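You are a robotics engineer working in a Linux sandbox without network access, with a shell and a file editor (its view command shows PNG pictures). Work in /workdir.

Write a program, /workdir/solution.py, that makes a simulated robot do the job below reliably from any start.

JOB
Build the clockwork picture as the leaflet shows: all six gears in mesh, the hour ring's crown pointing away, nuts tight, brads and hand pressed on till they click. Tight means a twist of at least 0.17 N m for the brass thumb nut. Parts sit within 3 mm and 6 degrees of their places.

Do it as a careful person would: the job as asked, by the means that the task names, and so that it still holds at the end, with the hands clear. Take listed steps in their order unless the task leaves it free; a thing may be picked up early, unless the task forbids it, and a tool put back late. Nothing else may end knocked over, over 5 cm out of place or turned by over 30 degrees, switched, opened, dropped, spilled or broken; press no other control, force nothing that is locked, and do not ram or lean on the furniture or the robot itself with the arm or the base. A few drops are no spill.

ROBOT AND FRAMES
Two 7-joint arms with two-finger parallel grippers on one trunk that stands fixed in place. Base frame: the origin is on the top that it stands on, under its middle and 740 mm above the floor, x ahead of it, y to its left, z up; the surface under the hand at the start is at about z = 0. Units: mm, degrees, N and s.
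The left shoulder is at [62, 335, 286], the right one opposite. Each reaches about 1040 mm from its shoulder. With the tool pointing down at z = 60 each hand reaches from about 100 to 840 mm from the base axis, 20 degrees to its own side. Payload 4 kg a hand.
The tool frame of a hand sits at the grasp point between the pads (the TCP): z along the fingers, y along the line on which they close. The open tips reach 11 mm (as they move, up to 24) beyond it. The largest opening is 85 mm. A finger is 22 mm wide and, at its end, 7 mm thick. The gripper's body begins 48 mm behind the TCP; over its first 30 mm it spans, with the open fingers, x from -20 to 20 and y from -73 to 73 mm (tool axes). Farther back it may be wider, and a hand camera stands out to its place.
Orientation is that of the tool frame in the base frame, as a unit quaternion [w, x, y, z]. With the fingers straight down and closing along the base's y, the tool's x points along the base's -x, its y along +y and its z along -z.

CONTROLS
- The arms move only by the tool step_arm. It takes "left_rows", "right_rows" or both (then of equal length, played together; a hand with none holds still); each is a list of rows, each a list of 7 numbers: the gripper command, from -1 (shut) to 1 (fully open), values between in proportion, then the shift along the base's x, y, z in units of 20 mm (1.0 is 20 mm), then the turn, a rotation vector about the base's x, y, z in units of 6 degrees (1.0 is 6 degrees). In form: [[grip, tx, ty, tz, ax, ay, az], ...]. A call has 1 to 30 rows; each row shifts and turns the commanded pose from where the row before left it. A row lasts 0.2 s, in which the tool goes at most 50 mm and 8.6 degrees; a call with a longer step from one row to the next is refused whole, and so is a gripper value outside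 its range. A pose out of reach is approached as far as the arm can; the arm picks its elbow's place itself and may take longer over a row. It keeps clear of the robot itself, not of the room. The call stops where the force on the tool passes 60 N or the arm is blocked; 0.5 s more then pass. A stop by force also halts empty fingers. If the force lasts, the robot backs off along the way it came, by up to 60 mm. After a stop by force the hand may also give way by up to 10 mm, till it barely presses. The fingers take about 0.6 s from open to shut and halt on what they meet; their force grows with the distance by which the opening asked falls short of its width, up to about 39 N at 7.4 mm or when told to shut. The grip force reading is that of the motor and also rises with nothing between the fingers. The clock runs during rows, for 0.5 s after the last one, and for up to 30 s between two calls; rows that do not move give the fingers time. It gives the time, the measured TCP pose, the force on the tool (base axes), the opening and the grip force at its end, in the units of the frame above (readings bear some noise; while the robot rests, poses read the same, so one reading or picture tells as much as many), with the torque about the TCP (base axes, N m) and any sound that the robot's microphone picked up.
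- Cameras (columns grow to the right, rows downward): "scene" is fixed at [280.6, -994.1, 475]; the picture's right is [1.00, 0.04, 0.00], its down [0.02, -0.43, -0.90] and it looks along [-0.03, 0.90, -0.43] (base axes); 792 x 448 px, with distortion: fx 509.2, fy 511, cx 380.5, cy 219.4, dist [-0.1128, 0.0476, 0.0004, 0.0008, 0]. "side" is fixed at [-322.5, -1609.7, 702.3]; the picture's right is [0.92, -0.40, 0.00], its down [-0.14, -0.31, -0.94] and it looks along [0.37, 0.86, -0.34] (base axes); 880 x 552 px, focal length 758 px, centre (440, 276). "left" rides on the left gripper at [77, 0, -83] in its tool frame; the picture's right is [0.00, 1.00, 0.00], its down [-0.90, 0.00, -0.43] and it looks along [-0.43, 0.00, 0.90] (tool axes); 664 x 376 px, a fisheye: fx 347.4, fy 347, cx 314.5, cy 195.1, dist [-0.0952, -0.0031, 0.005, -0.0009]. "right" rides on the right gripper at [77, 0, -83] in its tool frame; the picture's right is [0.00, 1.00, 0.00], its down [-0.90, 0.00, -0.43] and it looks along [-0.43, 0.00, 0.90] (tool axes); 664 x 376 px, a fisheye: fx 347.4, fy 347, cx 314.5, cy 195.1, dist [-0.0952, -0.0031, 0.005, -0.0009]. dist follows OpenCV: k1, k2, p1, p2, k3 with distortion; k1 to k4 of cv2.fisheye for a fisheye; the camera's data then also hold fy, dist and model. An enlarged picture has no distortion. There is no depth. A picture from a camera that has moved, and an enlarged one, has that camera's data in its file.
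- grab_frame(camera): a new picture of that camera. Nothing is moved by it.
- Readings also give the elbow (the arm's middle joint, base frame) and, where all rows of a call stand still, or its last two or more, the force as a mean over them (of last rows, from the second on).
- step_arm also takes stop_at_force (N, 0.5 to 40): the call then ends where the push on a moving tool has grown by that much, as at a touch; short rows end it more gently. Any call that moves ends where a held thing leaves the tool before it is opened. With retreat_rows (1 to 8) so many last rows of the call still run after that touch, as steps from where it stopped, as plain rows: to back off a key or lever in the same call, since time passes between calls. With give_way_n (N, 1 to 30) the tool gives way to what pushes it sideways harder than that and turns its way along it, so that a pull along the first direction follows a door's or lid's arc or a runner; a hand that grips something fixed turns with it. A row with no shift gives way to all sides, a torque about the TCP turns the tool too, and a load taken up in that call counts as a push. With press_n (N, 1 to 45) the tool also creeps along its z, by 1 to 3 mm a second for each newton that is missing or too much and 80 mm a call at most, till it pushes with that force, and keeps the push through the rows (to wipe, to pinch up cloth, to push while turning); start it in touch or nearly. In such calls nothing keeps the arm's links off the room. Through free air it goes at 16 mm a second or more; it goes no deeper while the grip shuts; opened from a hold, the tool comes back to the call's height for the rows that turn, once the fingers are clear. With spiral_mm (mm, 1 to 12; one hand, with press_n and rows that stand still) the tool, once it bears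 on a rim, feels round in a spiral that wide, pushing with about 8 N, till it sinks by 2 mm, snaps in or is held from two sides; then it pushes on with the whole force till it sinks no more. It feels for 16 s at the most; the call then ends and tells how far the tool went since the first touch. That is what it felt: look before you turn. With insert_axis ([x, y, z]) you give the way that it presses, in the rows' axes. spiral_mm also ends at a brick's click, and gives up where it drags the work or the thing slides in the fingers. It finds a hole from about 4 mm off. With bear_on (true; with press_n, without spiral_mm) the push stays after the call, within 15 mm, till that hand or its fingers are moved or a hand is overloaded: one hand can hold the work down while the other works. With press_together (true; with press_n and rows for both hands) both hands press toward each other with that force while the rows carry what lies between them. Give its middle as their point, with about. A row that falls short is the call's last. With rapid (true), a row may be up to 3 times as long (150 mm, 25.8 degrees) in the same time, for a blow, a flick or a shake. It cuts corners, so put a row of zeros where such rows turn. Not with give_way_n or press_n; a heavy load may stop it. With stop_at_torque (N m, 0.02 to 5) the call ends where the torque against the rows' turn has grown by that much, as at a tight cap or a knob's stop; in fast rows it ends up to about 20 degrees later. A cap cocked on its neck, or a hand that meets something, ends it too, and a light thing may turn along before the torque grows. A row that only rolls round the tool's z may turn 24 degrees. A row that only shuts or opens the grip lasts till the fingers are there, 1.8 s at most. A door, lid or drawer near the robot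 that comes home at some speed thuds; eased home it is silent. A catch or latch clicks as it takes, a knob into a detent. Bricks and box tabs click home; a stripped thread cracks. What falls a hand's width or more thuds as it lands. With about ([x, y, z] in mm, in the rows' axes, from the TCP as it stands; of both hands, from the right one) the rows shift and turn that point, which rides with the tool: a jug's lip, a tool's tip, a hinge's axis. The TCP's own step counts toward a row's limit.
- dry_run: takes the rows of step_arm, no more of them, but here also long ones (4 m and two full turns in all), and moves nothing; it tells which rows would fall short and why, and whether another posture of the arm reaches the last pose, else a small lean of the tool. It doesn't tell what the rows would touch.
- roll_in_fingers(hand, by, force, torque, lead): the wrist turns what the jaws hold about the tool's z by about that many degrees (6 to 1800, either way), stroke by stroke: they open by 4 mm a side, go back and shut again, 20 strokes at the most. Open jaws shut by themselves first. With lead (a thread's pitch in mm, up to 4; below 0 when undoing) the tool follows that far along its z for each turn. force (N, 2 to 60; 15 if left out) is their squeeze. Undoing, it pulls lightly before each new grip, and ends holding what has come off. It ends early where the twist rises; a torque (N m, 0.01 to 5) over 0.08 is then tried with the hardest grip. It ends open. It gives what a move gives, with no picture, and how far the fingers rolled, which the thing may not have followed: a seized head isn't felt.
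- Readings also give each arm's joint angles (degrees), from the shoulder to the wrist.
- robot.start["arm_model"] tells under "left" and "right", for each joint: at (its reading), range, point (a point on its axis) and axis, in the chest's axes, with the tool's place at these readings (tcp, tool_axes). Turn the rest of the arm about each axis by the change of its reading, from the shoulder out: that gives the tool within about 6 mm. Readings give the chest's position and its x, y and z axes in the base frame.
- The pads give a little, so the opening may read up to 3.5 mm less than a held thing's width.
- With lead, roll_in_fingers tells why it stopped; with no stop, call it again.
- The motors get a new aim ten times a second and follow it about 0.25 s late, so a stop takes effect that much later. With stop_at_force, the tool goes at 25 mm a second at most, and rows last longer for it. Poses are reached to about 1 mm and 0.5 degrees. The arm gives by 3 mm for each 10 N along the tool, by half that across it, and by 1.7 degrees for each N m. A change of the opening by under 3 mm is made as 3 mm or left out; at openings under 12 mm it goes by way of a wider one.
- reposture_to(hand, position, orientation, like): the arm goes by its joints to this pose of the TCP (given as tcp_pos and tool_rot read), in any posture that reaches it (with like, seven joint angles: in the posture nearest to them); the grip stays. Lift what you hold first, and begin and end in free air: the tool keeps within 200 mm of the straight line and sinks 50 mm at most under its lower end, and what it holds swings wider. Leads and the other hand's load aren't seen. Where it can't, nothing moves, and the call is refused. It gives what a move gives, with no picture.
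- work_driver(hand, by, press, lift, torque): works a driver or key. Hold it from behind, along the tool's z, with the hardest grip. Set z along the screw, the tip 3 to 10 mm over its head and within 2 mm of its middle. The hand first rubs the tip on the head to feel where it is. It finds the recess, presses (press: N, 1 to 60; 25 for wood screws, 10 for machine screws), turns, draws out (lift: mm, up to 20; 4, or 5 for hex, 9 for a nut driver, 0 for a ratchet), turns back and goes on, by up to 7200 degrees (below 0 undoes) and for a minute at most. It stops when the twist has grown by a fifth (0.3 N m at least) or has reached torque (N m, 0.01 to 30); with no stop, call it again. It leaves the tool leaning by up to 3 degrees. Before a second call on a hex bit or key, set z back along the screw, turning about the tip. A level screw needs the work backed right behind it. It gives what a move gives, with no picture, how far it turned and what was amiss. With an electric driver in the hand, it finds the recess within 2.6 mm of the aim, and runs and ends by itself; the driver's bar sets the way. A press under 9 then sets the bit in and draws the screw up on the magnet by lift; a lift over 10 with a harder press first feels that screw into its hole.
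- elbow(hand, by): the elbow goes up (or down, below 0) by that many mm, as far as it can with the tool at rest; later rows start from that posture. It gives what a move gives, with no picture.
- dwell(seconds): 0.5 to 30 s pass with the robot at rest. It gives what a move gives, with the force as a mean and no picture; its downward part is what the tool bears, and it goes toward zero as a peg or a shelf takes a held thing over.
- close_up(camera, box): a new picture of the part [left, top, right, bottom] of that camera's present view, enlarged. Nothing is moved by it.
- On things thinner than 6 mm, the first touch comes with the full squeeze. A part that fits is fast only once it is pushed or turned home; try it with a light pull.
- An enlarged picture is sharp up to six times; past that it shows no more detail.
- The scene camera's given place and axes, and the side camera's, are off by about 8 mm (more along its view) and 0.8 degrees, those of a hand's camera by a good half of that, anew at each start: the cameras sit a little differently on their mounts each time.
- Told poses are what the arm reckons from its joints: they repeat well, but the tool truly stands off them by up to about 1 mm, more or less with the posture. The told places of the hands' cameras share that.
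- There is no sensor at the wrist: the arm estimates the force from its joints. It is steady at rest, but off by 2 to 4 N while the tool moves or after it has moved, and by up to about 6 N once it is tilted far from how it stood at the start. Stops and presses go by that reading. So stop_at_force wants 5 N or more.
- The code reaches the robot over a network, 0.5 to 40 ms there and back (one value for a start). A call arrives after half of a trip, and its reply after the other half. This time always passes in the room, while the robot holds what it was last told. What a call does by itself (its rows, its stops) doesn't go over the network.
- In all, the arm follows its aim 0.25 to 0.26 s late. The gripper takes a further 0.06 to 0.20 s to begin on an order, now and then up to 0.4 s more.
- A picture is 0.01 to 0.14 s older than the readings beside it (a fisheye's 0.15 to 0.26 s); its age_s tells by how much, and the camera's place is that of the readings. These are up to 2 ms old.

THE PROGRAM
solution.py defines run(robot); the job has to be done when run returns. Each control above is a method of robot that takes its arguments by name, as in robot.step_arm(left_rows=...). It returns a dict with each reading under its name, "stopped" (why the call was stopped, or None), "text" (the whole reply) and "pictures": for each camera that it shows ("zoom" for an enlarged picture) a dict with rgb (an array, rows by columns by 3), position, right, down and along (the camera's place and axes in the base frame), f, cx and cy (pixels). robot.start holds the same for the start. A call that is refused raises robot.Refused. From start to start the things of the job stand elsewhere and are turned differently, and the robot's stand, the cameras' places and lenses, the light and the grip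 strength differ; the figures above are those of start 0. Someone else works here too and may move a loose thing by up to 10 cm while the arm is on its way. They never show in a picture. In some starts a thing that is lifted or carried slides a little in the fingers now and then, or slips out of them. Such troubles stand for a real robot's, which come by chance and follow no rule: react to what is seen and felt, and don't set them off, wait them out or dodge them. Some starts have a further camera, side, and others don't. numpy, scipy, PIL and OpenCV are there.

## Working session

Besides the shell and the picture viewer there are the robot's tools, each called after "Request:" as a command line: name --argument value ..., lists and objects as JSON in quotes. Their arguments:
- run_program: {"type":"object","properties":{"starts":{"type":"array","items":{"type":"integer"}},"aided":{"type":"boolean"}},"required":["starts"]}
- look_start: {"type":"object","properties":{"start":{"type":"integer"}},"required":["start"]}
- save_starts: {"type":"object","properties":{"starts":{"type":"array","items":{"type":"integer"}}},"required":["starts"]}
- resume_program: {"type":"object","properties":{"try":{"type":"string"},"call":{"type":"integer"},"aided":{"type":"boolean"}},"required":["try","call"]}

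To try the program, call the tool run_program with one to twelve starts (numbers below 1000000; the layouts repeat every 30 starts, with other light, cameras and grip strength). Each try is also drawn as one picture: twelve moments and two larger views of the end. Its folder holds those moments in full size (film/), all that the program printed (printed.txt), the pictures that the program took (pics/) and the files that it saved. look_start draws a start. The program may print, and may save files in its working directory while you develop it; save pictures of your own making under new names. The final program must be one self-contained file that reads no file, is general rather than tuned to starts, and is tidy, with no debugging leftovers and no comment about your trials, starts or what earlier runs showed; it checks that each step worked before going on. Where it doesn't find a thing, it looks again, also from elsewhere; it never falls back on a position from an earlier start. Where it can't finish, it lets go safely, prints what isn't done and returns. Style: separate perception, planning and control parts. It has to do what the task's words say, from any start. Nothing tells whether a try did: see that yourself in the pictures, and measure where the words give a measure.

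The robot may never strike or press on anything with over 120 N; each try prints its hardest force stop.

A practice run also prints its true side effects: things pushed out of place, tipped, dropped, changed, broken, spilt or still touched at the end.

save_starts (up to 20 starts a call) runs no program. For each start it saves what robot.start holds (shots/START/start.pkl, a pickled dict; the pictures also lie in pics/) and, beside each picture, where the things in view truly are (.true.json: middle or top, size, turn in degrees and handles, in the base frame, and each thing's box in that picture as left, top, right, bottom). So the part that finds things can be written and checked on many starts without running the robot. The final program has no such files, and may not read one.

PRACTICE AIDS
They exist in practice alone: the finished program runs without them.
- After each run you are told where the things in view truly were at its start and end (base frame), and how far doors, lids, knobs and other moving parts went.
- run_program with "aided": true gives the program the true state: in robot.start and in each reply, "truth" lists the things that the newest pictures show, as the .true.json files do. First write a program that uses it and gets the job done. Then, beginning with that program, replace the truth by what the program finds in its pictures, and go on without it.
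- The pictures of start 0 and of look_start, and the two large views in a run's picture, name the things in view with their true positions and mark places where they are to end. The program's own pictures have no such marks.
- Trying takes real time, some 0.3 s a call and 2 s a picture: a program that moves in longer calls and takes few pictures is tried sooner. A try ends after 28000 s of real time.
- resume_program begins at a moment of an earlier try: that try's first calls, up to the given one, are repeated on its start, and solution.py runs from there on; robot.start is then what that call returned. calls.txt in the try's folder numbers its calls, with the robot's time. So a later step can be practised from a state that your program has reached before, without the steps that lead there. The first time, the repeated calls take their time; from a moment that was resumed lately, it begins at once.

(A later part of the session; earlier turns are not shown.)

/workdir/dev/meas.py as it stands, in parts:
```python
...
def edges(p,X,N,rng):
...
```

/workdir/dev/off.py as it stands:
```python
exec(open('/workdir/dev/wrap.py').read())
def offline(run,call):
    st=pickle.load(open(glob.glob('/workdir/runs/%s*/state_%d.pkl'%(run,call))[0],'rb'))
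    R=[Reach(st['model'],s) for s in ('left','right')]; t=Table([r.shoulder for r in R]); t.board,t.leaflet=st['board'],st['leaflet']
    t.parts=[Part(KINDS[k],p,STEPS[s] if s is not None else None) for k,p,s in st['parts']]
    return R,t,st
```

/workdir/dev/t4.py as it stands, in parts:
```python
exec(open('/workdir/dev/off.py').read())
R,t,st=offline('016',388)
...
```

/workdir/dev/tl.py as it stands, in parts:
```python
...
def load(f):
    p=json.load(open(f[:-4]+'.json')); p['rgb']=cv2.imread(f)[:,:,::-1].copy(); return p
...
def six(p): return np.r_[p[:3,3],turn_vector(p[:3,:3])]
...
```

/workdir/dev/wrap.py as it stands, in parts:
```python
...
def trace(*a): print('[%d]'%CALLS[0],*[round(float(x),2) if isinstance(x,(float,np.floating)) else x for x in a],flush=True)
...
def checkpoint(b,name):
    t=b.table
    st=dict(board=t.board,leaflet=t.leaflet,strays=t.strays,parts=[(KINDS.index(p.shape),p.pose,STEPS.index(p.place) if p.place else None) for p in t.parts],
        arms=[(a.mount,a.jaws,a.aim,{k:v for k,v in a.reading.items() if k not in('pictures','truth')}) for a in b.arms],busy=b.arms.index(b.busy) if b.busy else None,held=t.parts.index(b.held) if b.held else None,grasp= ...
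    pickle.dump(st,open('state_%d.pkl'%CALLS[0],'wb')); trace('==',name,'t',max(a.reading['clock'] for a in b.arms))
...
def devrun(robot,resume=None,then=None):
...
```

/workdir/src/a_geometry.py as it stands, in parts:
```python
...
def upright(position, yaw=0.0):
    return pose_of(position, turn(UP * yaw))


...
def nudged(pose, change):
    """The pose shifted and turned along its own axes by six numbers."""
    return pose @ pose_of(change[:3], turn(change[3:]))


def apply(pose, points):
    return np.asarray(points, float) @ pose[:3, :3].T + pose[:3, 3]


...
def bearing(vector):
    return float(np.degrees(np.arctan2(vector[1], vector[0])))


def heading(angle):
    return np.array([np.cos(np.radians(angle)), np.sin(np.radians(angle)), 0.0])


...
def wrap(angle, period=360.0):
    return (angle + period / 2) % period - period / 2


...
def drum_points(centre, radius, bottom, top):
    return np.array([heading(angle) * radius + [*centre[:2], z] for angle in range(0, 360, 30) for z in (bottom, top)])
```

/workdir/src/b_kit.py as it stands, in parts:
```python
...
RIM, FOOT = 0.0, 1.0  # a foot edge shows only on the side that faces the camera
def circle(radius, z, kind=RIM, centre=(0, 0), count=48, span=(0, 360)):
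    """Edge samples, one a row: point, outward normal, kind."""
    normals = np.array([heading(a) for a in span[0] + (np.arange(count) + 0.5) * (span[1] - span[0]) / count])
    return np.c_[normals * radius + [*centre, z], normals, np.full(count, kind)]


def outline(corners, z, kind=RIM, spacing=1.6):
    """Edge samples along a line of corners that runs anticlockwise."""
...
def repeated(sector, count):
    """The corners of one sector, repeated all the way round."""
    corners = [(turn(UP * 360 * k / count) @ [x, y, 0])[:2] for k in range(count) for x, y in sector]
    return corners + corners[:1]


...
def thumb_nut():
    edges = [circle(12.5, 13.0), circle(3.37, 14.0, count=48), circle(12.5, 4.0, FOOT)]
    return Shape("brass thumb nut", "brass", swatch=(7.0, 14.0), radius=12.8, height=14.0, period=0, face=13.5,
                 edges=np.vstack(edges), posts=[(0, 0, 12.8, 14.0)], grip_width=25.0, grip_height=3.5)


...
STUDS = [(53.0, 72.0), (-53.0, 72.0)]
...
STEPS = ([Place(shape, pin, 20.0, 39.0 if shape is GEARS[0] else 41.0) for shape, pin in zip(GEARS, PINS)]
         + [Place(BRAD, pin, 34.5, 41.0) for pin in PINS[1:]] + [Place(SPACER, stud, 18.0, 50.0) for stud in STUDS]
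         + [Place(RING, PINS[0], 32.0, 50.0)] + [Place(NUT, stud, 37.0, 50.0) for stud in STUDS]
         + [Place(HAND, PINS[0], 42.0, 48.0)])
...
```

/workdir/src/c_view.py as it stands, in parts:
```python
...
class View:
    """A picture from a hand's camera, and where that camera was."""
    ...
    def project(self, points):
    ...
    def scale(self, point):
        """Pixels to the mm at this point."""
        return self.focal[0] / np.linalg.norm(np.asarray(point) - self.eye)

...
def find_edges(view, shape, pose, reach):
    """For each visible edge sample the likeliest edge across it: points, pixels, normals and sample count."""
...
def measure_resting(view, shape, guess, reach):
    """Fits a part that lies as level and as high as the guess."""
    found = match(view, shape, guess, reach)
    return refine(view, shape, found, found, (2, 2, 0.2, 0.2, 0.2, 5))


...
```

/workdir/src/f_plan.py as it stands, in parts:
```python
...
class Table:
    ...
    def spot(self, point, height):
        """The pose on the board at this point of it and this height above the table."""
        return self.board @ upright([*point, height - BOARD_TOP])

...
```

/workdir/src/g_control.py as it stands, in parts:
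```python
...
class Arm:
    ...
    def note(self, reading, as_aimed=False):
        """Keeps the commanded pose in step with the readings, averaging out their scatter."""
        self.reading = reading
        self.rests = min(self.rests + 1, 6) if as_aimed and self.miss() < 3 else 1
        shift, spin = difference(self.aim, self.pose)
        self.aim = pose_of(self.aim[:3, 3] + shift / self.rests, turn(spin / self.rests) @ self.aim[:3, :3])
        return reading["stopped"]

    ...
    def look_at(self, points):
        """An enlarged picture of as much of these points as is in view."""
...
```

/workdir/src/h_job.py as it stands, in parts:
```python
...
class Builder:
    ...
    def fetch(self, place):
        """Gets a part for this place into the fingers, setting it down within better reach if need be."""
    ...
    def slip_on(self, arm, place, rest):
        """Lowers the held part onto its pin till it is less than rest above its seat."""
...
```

View /workdir/pics/m.png

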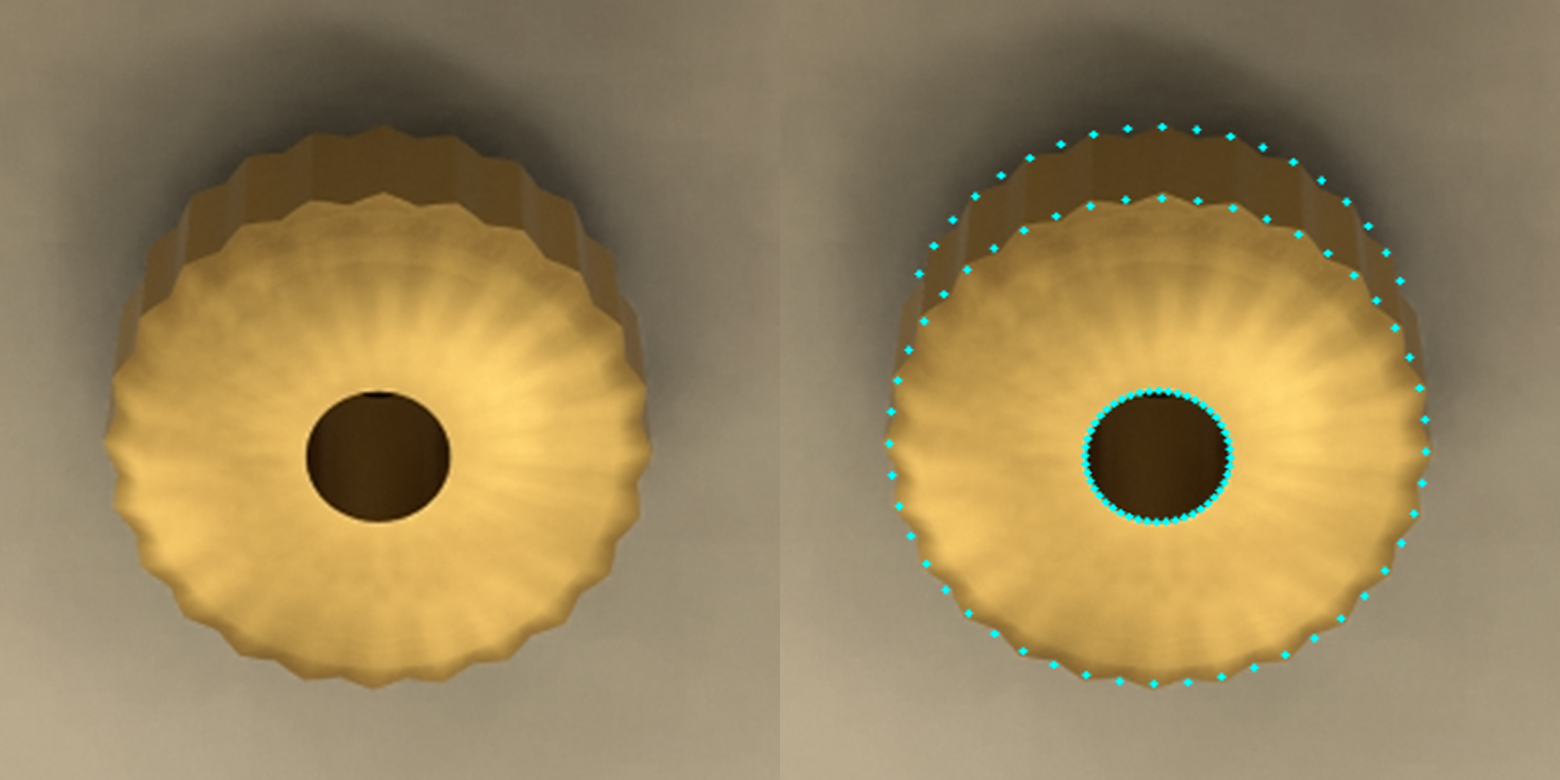

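```bash
cd /workdir; cat > dev/t5.py <<'E'
exec(open('/workdir/dev/off.py').read())
R,t,st=offline('017',407)
v=View(load('/workdir/runs/017_start6/pics/459_zoom.png'),st['arms'][0][0])
def nut(tip,val,zt,zb,rh):
    kn=repeated([(tip,0),tuple(heading(7.5)[:2]*val)],24)
    s=copy.copy(NUT); s.period=15; s.edges=np.vstack([outline(kn,zt),outline(kn,zb,FOOT),circle(rh,14.0)]); return s
s=nut(12.8,12.2,13,4,3.37)
fit=measure_resting(v,s,upright([182.8,14.8,0]),12); print(six(fit.pose),fit.quality,fit.extent)
p=np.array([12.8,12.2,13,4,3.37]); pose=fit.pose
for it in range(4):
    s=nut(*p); pts,pix,nor,_=find_edges(v,s,pose,0.5)
    idx=[np.argmin(np.linalg.norm(s.edges[:,:3]-q,axis=1)) for q in pts]
    def f(x):
        P=nudged(pose,[x[5],x[6],0,0,0,x[7]]); return ((v.project(apply(P,nut(*x[:5]).edges[idx,:3]))-pix)*nor).sum(1)/v.scale(P[:3,3])
    r=least_squares(f,np.r_[p,0,0,0],loss='soft_l1',f_scale=0.05); p=r.x[:5]; pose=nudged(pose,[r.x[5],r.x[6],0,0,0,r.x[7]]); print(p,six(pose),np.std(r.fun))
s=nut(*p); fit=measure_resting(v,s,upright([182.8,14.8,0]),12); print(six(fit.pose),fit.quality,fit.extent)
E
python dev/t5.py
```

```text
[182.79  14.85   0.    -0.01   0.03   3.44] 0.9827586206896551 0.7916666666666666
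[13.44 11.7  12.95  4.44  3.33] [182.8   14.85   0.    -0.01   0.03   3.51] 0.042182716933395974
[11.56 13.32 12.97  4.45  3.33] [182.8   14.85   0.    -0.01   0.03   3.5 ] 0.05383038182428185
[11.85 13.59 12.94  4.58  3.33] [182.8   14.85   0.    -0.01   0.03   3.55] 0.06090193020016907
[11.85 13.59 12.94  4.58  3.33] [182.8   14.85   0.    -0.01   0.03   3.55] 0.18356565903375135
[182.76  14.84  -0.05   0.01  -0.01  -4.63] 0.853448275862069 0.6875
```

```bash
cd /workdir; python - <<'E'
def sub(p,a,b):
    s=open(p).read(); assert s.count(a)==1,(p,a,s.count(a)); open(p,'w').write(s.replace(a,b))
sub('src/b_kit.py','''    edges = [circle(12.5, 13.0), circle(3.37, 14.0, count=48), circle(12.5, 4.0, FOOT)]
''','''    knurl = repeated([(12.82, 0), (12.1, 1.59)], 24)
    edges = [outline(knurl, 12.95), circle(3.34, 14.0), outline(knurl, 4.4, FOOT)]
''')
sub('src/b_kit.py','radius=12.8, height=14.0, period=0, face=13.5,','radius=12.8, height=14.0, period=15, face=13.0,')
E
cat > dev/sub.py <<'E'
def sub(p,a,b):
    p='/workdir/src/'+p if '/' not in p else p
    s=open(p).read(); assert s.count(a)==1,(p,a,s.count(a)); open(p,'w').write(s.replace(a,b))
def between(p,a,b,new):
    p='/workdir/src/'+p if '/' not in p else p
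    s=open(p).read(); i=s.index(a); j=s.index(b,i) if b else len(s); open(p,'w').write(s[:i]+new+s[j:])
E
cat > solution.py <<'E'
exec(open('/workdir/dev/wrap.py').read())
def go(b):
    b.fetch(STEPS[14]); b.slip_on(b.busy,STEPS[14],11.5); checkpoint(b,'nut on')
    arm=b.busy
    for k in range(12):
        r=arm.robot.roll_in_fingers(hand=arm.side, by=360, lead=1.0, torque=0.22); arm.note(r)
        trace("  roll", six(arm.pose)[:3], arm.opening, arm.reading[arm.side+'_wrist_force'],arm.reading[arm.side+'_torque'],[line for line in r["text"].split("\n") if not line.startswith(("left_", "right_", "chest"))])
        arm.look_at(apply(b.table.spot(STUDS[0],37),drum_points((0,0),25,0,14)))
        if r['stopped']: break
def run(robot): devrun(robot,('017',407),go)
E
```

```text
(no output)
```

Request:
resume_program --try "017_start6" --call 407 --aided true

```text
start 6: the program ran to its end; ended at 941 s after 29 calls; force stops 0; side effects: none; picture: runs/018_start6/film.png
truly, at the start (base frame, mm): largest brass gear middle [393.0, 180.0, 14.0], turned 87.0 degrees; large pewter gear middle [130.0, -422.0, 7.0], turned -96.0 degrees; smallest copper gear middle [478.0, 289.0, 7.0], turned 115.0 degrees; medium brass gear middle [284.0, -259.0, 7.0], turned -104.0 degrees; small pewter gear middle [102.0, -225.0, 7.0], turned 19.0 degrees; broad copper gear middle [415.0, -400.0, 7.0], turned -42.0 degrees; copper spacer middle [97.0, 62.0, 7.0], turned -79.0 degrees; copper spacer middle [407.0, 397.0, 7.0], turned -131.0 degrees; hour ring middle [265.0, 302.0, 12.0], turned 0.0 degrees; enamel brad middle [155.0, -121.0, 6.0], turned -3.0 degrees; enamel brad middle [107.0, -113.0, 6.0], turned 136.0 degrees; enamel brad middle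 [242.0, -187.0, 6.0], turned -6.0 degrees; enamel brad middle [152.0, -41.0, 6.0], turned 146.0 degrees; enamel brad middle [438.0, -8.0, 6.0], turned -83.0 degrees; brass thumb nut middle [183.0, 14.0, 7.0], turned -132.0 degrees; brass thumb nut middle [159.0, 327.0, 7.0], turned -108.0 degrees
truly, at the end (base frame, mm): largest brass gear middle [316.0, 73.0, 34.0], turned 163.0 degrees; large pewter gear middle [328.0, 16.0, 27.0], turned -56.0 degrees; smallest copper gear middle [292.0, -9.0, 27.0], turned -106.0 degrees; medium brass gear middle [283.0, -44.0, 27.0], turned -91.0 degrees; small pewter gear middle [321.0, -57.0, 27.0], turned -70.0 degrees; broad copper gear middle [416.0, -400.0, 7.0], turned -28.0 degrees; copper spacer middle [263.0, 73.0, 25.0], turned 11.0 degrees; copper spacer middle [369.0, 73.0, 25.0], turned -26.0 degrees; hour ring middle [322.0, 72.0, 34.0], turned -91.0 degrees; enamel brad middle [283.0, -44.0, 40.0], turned 90.0 degrees; enamel brad middle [293.0, -8.0, 40.0], turned -120.0 degrees; enamel brad middle [347.0, -90.0, 40.0], turned 120.0 degrees; enamel brad middle [328.0, 16.0, 40.0], turned 165.0 degrees; enamel brad middle [321.0, -57.0, 40.0], turned 135.0 degrees; brass thumb nut middle [369.0, 73.0, 44.0], turned 153.0 degrees; brass thumb nut middle [159.0, 327.0, 7.0], turned -108.0 degrees
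[412]   lies brass thumb nut left [182.75  14.86   0.03  -0.01  -0.     3.53] 0.98 0.79 [-68.71 337.82  51.64  88.68  -0.01]
[414]     feel [ 0.05  0.34 -0.28] [-0.4, 0.2, -0.6] None
[415]   opening 24.8 [ 0.05  0.24 -0.28]
[416]   held [-0.07  0.17 27.17] [-0.18 -0.37 -0.03 -0.02 -0.02 -0.15] 0.99 0.67
[419]   board [315.19   1.37  17.77  -0.02  -0.03  -0.12]
[420]   held [-0.26 -0.2  27.14] [-0.54 -0.07 -0.08 -0.06 -0.2   0.  ] 0.98 0.66
[422]     feel [0.13 0.04 7.27] [-0.7, 0.6, -0.7] stopped in row 14 (left hand): the force on the tool changed by as muc
[422]   short 6.27 [0.13 0.04] [-0.7, 0.6, -0.7] stopped in row 14 (left hand): the force on the tool changed by as much as was asked; the commanded pose now lies on the row's line, as far along as the tool got
[422] == nut on t 750.0
[423]   roll [369.1  73.2  69.2] 37.2 [-1.0, 0.8, -0.5] [-0.04, -0.14, 0.08] ['clock: 772.3', 'fingers rolled: 360.0', 'strokes: 3']
[425]   roll [369.   73.2  68.3] 37.2 [-1.0, 0.9, -0.4] [-0.08, -0.11, 0.11] ['clock: 803.6', 'fingers rolled: 360.0', 'strokes: 3']
[427]   roll [368.5  73.5  67.3] 37.2 [-0.6, -0.3, -0.9] [0.05, 0.01, 0.14] ['clock: 835.1', 'fingers rolled: 360.0', 'strokes: 3']
[429]   roll [369.2  72.8  66.5] 37.2 [0.2, 0.6, -0.4] [-0.06, 0.13, 0.18] ['clock: 866.5', 'fingers rolled: 360.0', 'strokes: 3']
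[431]   roll [369.2  72.9  65.4] 37.2 [-0.6, 0.7, 0.4] [-0.01, 0.05, 0.16] ['clock: 897.6', 'fingers rolled: 360.0', 'strokes: 3']
[433]   roll [369.7  73.2  64.8] 37.2 [-0.7, 0.4, -0.1] [-0.04, 0.05, 0.07] ['clock: 929.1', 'fingers rolled: 360.0', 'strokes: 3']
[435]   roll [369.6  72.8  64.8] 37.2 [0.5, 1.5, 0.5] [-0.22, 0.11, 0.14] ['clock: 941.3', 'fingers rolled: 2.0', 'strokes: 2', 'stopped: the twist at the wrist rose to the torque asked for']
```

```bash
cd /workdir; tail -3 runs/018_start6/calls.txt; cat > solution.py <<'E'
exec(open('/workdir/dev/wrap.py').read())
def run(robot):
    global MODEL
    st=pickle.load(open(glob.glob('/workdir/runs/018*/state_422.pkl')[0],'rb'))
    r=robot.dwell(seconds=0.5); print(r['left_joint angles'],r['left_tool_rot'],r['left_torque'])
    def yaw(r):
        w,x,y,z=r['left_tool_rot']; return bearing(Rotation.from_quat([x,y,z,w]).as_matrix()[:,1])
    def show(tag,r): print(tag,round(yaw(r),1),r['left_joint angles'][6],r['left_tcp_pos'],r['left_torque'],r['left_opening'],r.get('heard'),r.get('fingers rolled'),r['stopped'])
    def sweep(step,n):
        show('grip',robot.step_arm(left_rows=[[-1,0,0,0,0,0,0]]*4))
        for k in range(n): show('  turn',robot.step_arm(left_rows=[[-1,0,0,0,0,0,step/6]]+[[-1,0,0,0,0,0,0]]*2))
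        show('open',robot.step_arm(left_rows=[[-0.15,0,0,0,0,0,0]]*4))
    sweep(1.5,8)
    for tq in (0.3,):
        show('roll %s'%tq,robot.roll_in_fingers(hand='left',by=360,lead=1.0,torque=tq))
    sweep(1.5,8)
    for tq in (0.3,0.3,0.4,0.5,0.7,1.0,1.5):
        show('roll %s'%tq,robot.roll_in_fingers(hand='left',by=120,lead=1.0,torque=tq))
E
```

```text
434 929.1 s close_up
435 941.3 s roll_in_fingers
436 941.3 s close_up
```

Request:
resume_program --try "018_start6" --call 436 --aided true

```text
start 6: the program ran to its end; ended at 1116 s after 29 calls; force stops 0; side effects: none; picture: runs/019_start6/film.png
truly, at the start (base frame, mm): largest brass gear middle [393.0, 180.0, 14.0], turned 87.0 degrees; large pewter gear middle [130.0, -422.0, 7.0], turned -96.0 degrees; smallest copper gear middle [478.0, 289.0, 7.0], turned 115.0 degrees; medium brass gear middle [284.0, -259.0, 7.0], turned -104.0 degrees; small pewter gear middle [102.0, -225.0, 7.0], turned 19.0 degrees; broad copper gear middle [415.0, -400.0, 7.0], turned -42.0 degrees; copper spacer middle [97.0, 62.0, 7.0], turned -79.0 degrees; copper spacer middle [407.0, 397.0, 7.0], turned -131.0 degrees; hour ring middle [265.0, 302.0, 12.0], turned 0.0 degrees; enamel brad middle [155.0, -121.0, 6.0], turned -3.0 degrees; enamel brad middle [107.0, -113.0, 6.0], turned 136.0 degrees; enamel brad middle [242.0, -187.0, 6.0], turned -6.0 degrees; enamel brad middle [152.0, -41.0, 6.0], turned 146.0 degrees; enamel brad middle [438.0, -8.0, 6.0], turned -83.0 degrees; brass thumb nut middle [183.0, 14.0, 7.0], turned -132.0 degrees; brass thumb nut middle [159.0, 327.0, 7.0], turned -108.0 degrees
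truly, at the end (base frame, mm): largest brass gear middle [316.0, 73.0, 34.0], turned 163.0 degrees; large pewter gear middle [328.0, 16.0, 27.0], turned -56.0 degrees; smallest copper gear middle [292.0, -8.0, 27.0], turned -106.0 degrees; medium brass gear middle [283.0, -44.0, 27.0], turned -91.0 degrees; small pewter gear middle [321.0, -57.0, 27.0], turned -70.0 degrees; broad copper gear middle [416.0, -400.0, 7.0], turned -28.0 degrees; copper spacer middle [263.0, 74.0, 25.0], turned 11.0 degrees; copper spacer middle [369.0, 73.0, 25.0], turned -26.0 degrees; hour ring middle [322.0, 73.0, 34.0], turned -91.0 degrees; enamel brad middle [283.0, -44.0, 40.0], turned 90.0 degrees; enamel brad middle [292.0, -8.0, 40.0], turned -120.0 degrees; enamel brad middle [347.0, -90.0, 40.0], turned 120.0 degrees; enamel brad middle [328.0, 16.0, 40.0], turned 165.0 degrees; enamel brad middle [321.0, -56.0, 40.0], turned 135.0 degrees; brass thumb nut middle [369.0, 73.0, 44.0], turned 139.0 degrees; brass thumb nut middle [159.0, 327.0, 7.0], turned -108.0 degrees
[1.6, 50.2, -59.9, 112.7, 56.6, 52.4, 147.9] [0.004, 0.498, 0.867, -0.004] [-0.21, 0.11, 0.15]
grip 30.4 147.9 [369.3, 72.9, 64.8] [-0.36, 0.2, 0.23] 24.4 None None None
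  turn 31.6 146.9 [369.3, 72.9, 64.8] [-0.09, 0.12, -0.19] 24.4 None None None
  turn 33.4 145.3 [369.3, 72.9, 64.8] [0.05, -0.03, -0.19] 24.4 None None None
  turn 34.7 144.1 [369.3, 72.9, 64.8] [0.01, 0.06, -0.12] 24.4 None None None
  turn 36.4 142.6 [369.3, 72.9, 64.8] [-0.21, 0.03, 0.04] 24.4 None None None
  turn 37.8 141.4 [369.4, 72.9, 64.8] [-0.24, 0.1, 0.11] 24.4 None None None
  turn 39.3 140.1 [369.4, 73.0, 64.8] [-0.03, -0.11, -0.05] 24.4 None None None
  turn 40.7 138.8 [369.4, 73.0, 64.8] [-0.08, 0.12, 0.0] 24.4 None None None
  turn 42.4 137.4 [369.4, 73.0, 64.8] [-0.17, 0.04, 0.19] 24.4 None None None
open 42.4 137.4 [369.4, 73.0, 64.8] [0.0, -0.01, 0.14] 36.4 None None None
roll 0.3 24.3 153.2 [369.2, 72.8, 64.8] [-0.14, 0.22, 0.0] 37.6 None 7.0 the twist at the wrist rose to the torque asked for
grip 24.3 153.1 [369.2, 72.9, 64.8] [-0.2, 0.18, 0.02] 24.4 None None None
  turn 25.5 152.1 [369.2, 72.8, 64.8] [-0.13, 0.14, -0.28] 24.4 None None None
  turn 26.8 151.0 [369.3, 72.7, 64.8] [-0.18, 0.23, -0.18] 24.8 None None None
  turn 28.5 149.4 [369.3, 72.7, 64.8] [-0.37, 0.35, -0.05] 24.8 None None None
  turn 29.7 148.4 [369.4, 72.7, 64.8] [-0.38, 0.42, -0.05] 24.8 None None None
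  turn 31.2 147.1 [369.4, 72.7, 64.8] [-0.37, 0.19, -0.04] 24.8 None None None
  turn 32.8 145.8 [369.4, 72.7, 64.8] [-0.09, 0.12, -0.16] 24.8 None None None
  turn 34.5 144.2 [369.4, 72.8, 64.8] [-0.39, -0.01, 0.06] 24.8 None None None
  turn 35.7 143.0 [369.4, 72.8, 64.8] [-0.07, 0.01, -0.19] 24.8 None None None
open 36.3 143.1 [369.4, 72.7, 64.7] [-0.26, 0.07, 0.04] 36.4 None None None
roll 0.3 88.7 99.7 [369.5, 72.9, 64.6] [-0.15, 0.01, 0.09] 37.2 None 2.0 the twist at the wrist rose to the torque asked for
roll 0.3 66.9 117.3 [369.7, 72.6, 64.5] [0.03, -0.03, 0.08] 36.4 None 18.0 the twist at the wrist rose to the torque asked for
roll 0.4 107.9 84.2 [368.7, 72.9, 64.2] [0.02, -0.06, -0.05] 37.6 None 61.0 the twist at the wrist rose to the torque asked for
roll 0.5 138.2 60.9 [368.6, 72.8, 64.5] [0.01, -0.04, 0.07] 36.9 None 119.0 None
roll 0.7 18.1 158.5 [368.3, 73.1, 64.2] [0.01, -0.08, 0.1] 37.2 None 120.0 None
roll 1.0 18.7 158.4 [368.8, 73.3, 64.6] [-0.05, -0.05, 0.01] 37.2 None 120.0 None
roll 1.5 19.4 157.9 [369.2, 72.7, 64.8] [-0.07, -0.04, 0.01] 37.2 None 120.0 None
```

```bash
cd /workdir; cat > solution.py <<'E'
exec(open('/workdir/dev/wrap.py').read())
def run(robot):
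    def nut():
        r=robot.close_up(camera='left',box=[230,150,400,320])
        return [(t['yaw'],t['centre']) for t in r['truth'] if 'nut' in t['name'] and t['centre'][2]>30] if isinstance(r['truth'],list) else [(t['yaw'],t['centre']) for t in r['truth']['things'] if 'nut' in t['name'] and t['centre'][2]>30]
    def show(tag,r): print(tag,r['clock'],r['left_tcp_pos'],r.get('heard'),r.get('fingers rolled'),r.get('strokes'),r['stopped'],nut(),flush=True)
    print(nut())
    for seq in ((0.05,0.1,0.14,0.17,0.22,0.26,0.3,0.35,0.6),(0.22,0.3,0.3),(0.3,0.3,0.6),(0.26,0.26,0.3)):
        show('undo',robot.roll_in_fingers(hand='left',by=-150,lead=-1.0,force=39,torque=0.6))
        for k,tq in enumerate(seq):
            show('  roll %s'%tq,robot.roll_in_fingers(hand='left',by=240 if k==0 else 60,lead=1.0,torque=tq))
E
```

```text
(no output)
```

Request:
resume_program --try "018_start6" --call 436 --aided true

```text
start 6: the program ran to its end; ended at 1218 s after 45 calls; force stops 0; side effects: none; picture: runs/020_start6/film.png
truly, at the start (base frame, mm): largest brass gear middle [393.0, 180.0, 14.0], turned 87.0 degrees; large pewter gear middle [130.0, -422.0, 7.0], turned -96.0 degrees; smallest copper gear middle [478.0, 289.0, 7.0], turned 115.0 degrees; medium brass gear middle [284.0, -259.0, 7.0], turned -104.0 degrees; small pewter gear middle [102.0, -225.0, 7.0], turned 19.0 degrees; broad copper gear middle [415.0, -400.0, 7.0], turned -42.0 degrees; copper spacer middle [97.0, 62.0, 7.0], turned -79.0 degrees; copper spacer middle [407.0, 397.0, 7.0], turned -131.0 degrees; hour ring middle [265.0, 302.0, 12.0], turned 0.0 degrees; enamel brad middle [155.0, -121.0, 6.0], turned -3.0 degrees; enamel brad middle [107.0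, -113.0, 6.0], turned 136.0 degrees; enamel brad middle [242.0, -187.0, 6.0], turned -6.0 degrees; enamel brad middle [152.0, -41.0, 6.0], turned 146.0 degrees; enamel brad middle [438.0, -8.0, 6.0], turned -83.0 degrees; brass thumb nut middle [183.0, 14.0, 7.0], turned -132.0 degrees; brass thumb nut middle [159.0, 327.0, 7.0], turned -108.0 degrees
truly, at the end (base frame, mm): largest brass gear middle [316.0, 72.0, 34.0], turned 163.0 degrees; large pewter gear middle [327.0, 16.0, 27.0], turned -56.0 degrees; smallest copper gear middle [292.0, -9.0, 27.0], turned -107.0 degrees; medium brass gear middle [282.0, -44.0, 27.0], turned -92.0 degrees; small pewter gear middle [320.0, -57.0, 27.0], turned -71.0 degrees; broad copper gear middle [416.0, -400.0, 7.0], turned -28.0 degrees; copper spacer middle [263.0, 74.0, 25.0], turned 10.0 degrees; copper spacer middle [369.0, 72.0, 25.0], turned -27.0 degrees; hour ring middle [322.0, 72.0, 34.0], turned -91.0 degrees; enamel brad middle [282.0, -44.0, 40.0], turned 89.0 degrees; enamel brad middle [292.0, -9.0, 40.0], turned -121.0 degrees; enamel brad middle [346.0, -91.0, 40.0], turned 119.0 degrees; enamel brad middle [327.0, 16.0, 40.0], turned 165.0 degrees; enamel brad middle [320.0, -57.0, 40.0], turned 134.0 degrees; brass thumb nut middle [369.0, 72.0, 44.0], turned 145.0 degrees; brass thumb nut middle [159.0, 327.0, 7.0], turned -108.0 degrees

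  roll 0.05 969.2 [368.7, 73.3, 65.0] None 113.0 3 the twist at the wrist rose to the torque asked for [(172.0, [369.0, 72.0, 44.0])]
  roll 0.1 980.8 [368.7, 73.3, 64.8] None 2.0 2 the twist at the wrist rose to the torque asked for [(165.0, [369.0, 72.0, 44.0])]
  roll 0.14 992.1 [368.7, 73.3, 64.8] None 1.0 2 the twist at the wrist rose to the torque asked for [(163.0, [369.0, 72.0, 44.0])]
  roll 0.17 1003.8 [368.7, 73.3, 64.7] None 1.0 2 the twist at the wrist rose to the torque asked for [(153.0, [369.0, 72.0, 44.0])]
  roll 0.22 1015.1 [368.4, 73.2, 64.5] None 0.0 2 the twist at the wrist rose to the torque asked for [(153.0, [369.0, 73.0, 44.0])]
  roll 0.26 1026.5 [368.2, 73.2, 64.5] None 1.0 2 the twist at the wrist rose to the torque asked for [(151.0, [369.0, 73.0, 44.0])]
  roll 0.3 1037.8 [368.7, 73.4, 63.8] None 1.0 2 the twist at the wrist rose to the torque asked for [(147.0, [369.0, 73.0, 44.0])]
  roll 0.35 1045.3 [369.1, 73.3, 64.0] None 60.0 1 None [(145.0, [369.0, 73.0, 44.0])]
  roll 0.6 1059.7 [368.7, 72.1, 64.3] None 60.0 1 None [(143.0, [369.0, 72.0, 44.0])]
undo 1071.5 [369.0, 72.4, 64.8] None -150.0 2 None [(-69.0, [369.0, 72.0, 44.0])]
  roll 0.22 1087.4 [369.0, 72.1, 64.8] None 122.0 3 the twist at the wrist rose to the torque asked for [(157.0, [369.0, 72.0, 44.0])]
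  roll 0.3 1098.6 [368.7, 72.1, 64.9] None 1.0 2 the twist at the wrist rose to the torque asked for [(151.0, [369.0, 72.0, 44.0])]
  roll 0.3 1110.3 [368.9, 72.2, 64.8] None 1.0 2 the twist at the wrist rose to the torque asked for [(150.0, [369.0, 72.0, 44.0])]
undo 1121.4 [368.7, 71.8, 65.2] None -150.0 2 None [(-60.0, [369.0, 72.0, 44.0])]
  roll 0.3 1137.8 [368.8, 72.2, 64.8] None 144.0 3 the twist at the wrist rose to the torque asked for [(154.0, [369.0, 72.0, 44.0])]
  roll 0.3 1149.6 [368.8, 72.3, 64.9] None 1.0 2 the twist at the wrist rose to the torque asked for [(155.0, [369.0, 72.0, 44.0])]
  roll 0.6 1165.8 [368.8, 72.2, 64.8] None 60.0 2 None [(144.0, [369.0, 72.0, 44.0])]
undo 1177.5 [368.5, 71.8, 65.2] None -150.0 2 None [(-70.0, [369.0, 72.0, 44.0])]
  roll 0.26 1193.7 [368.8, 72.1, 65.1] None 124.0 3 the twist at the wrist rose to the torque asked for [(151.0, [369.0, 72.0, 44.0])]
  roll 0.26 1205.1 [368.8, 71.6, 65.1] None 0.0 2 the twist at the wrist rose to the torque asked for [(150.0, [369.0, 72.0, 44.0])]
  roll 0.3 1217.5 [368.6, 71.8, 65.2] None 21.0 2 the twist at the wrist rose to the torque asked for [(145.0, [369.0, 72.0, 44.0])]
```

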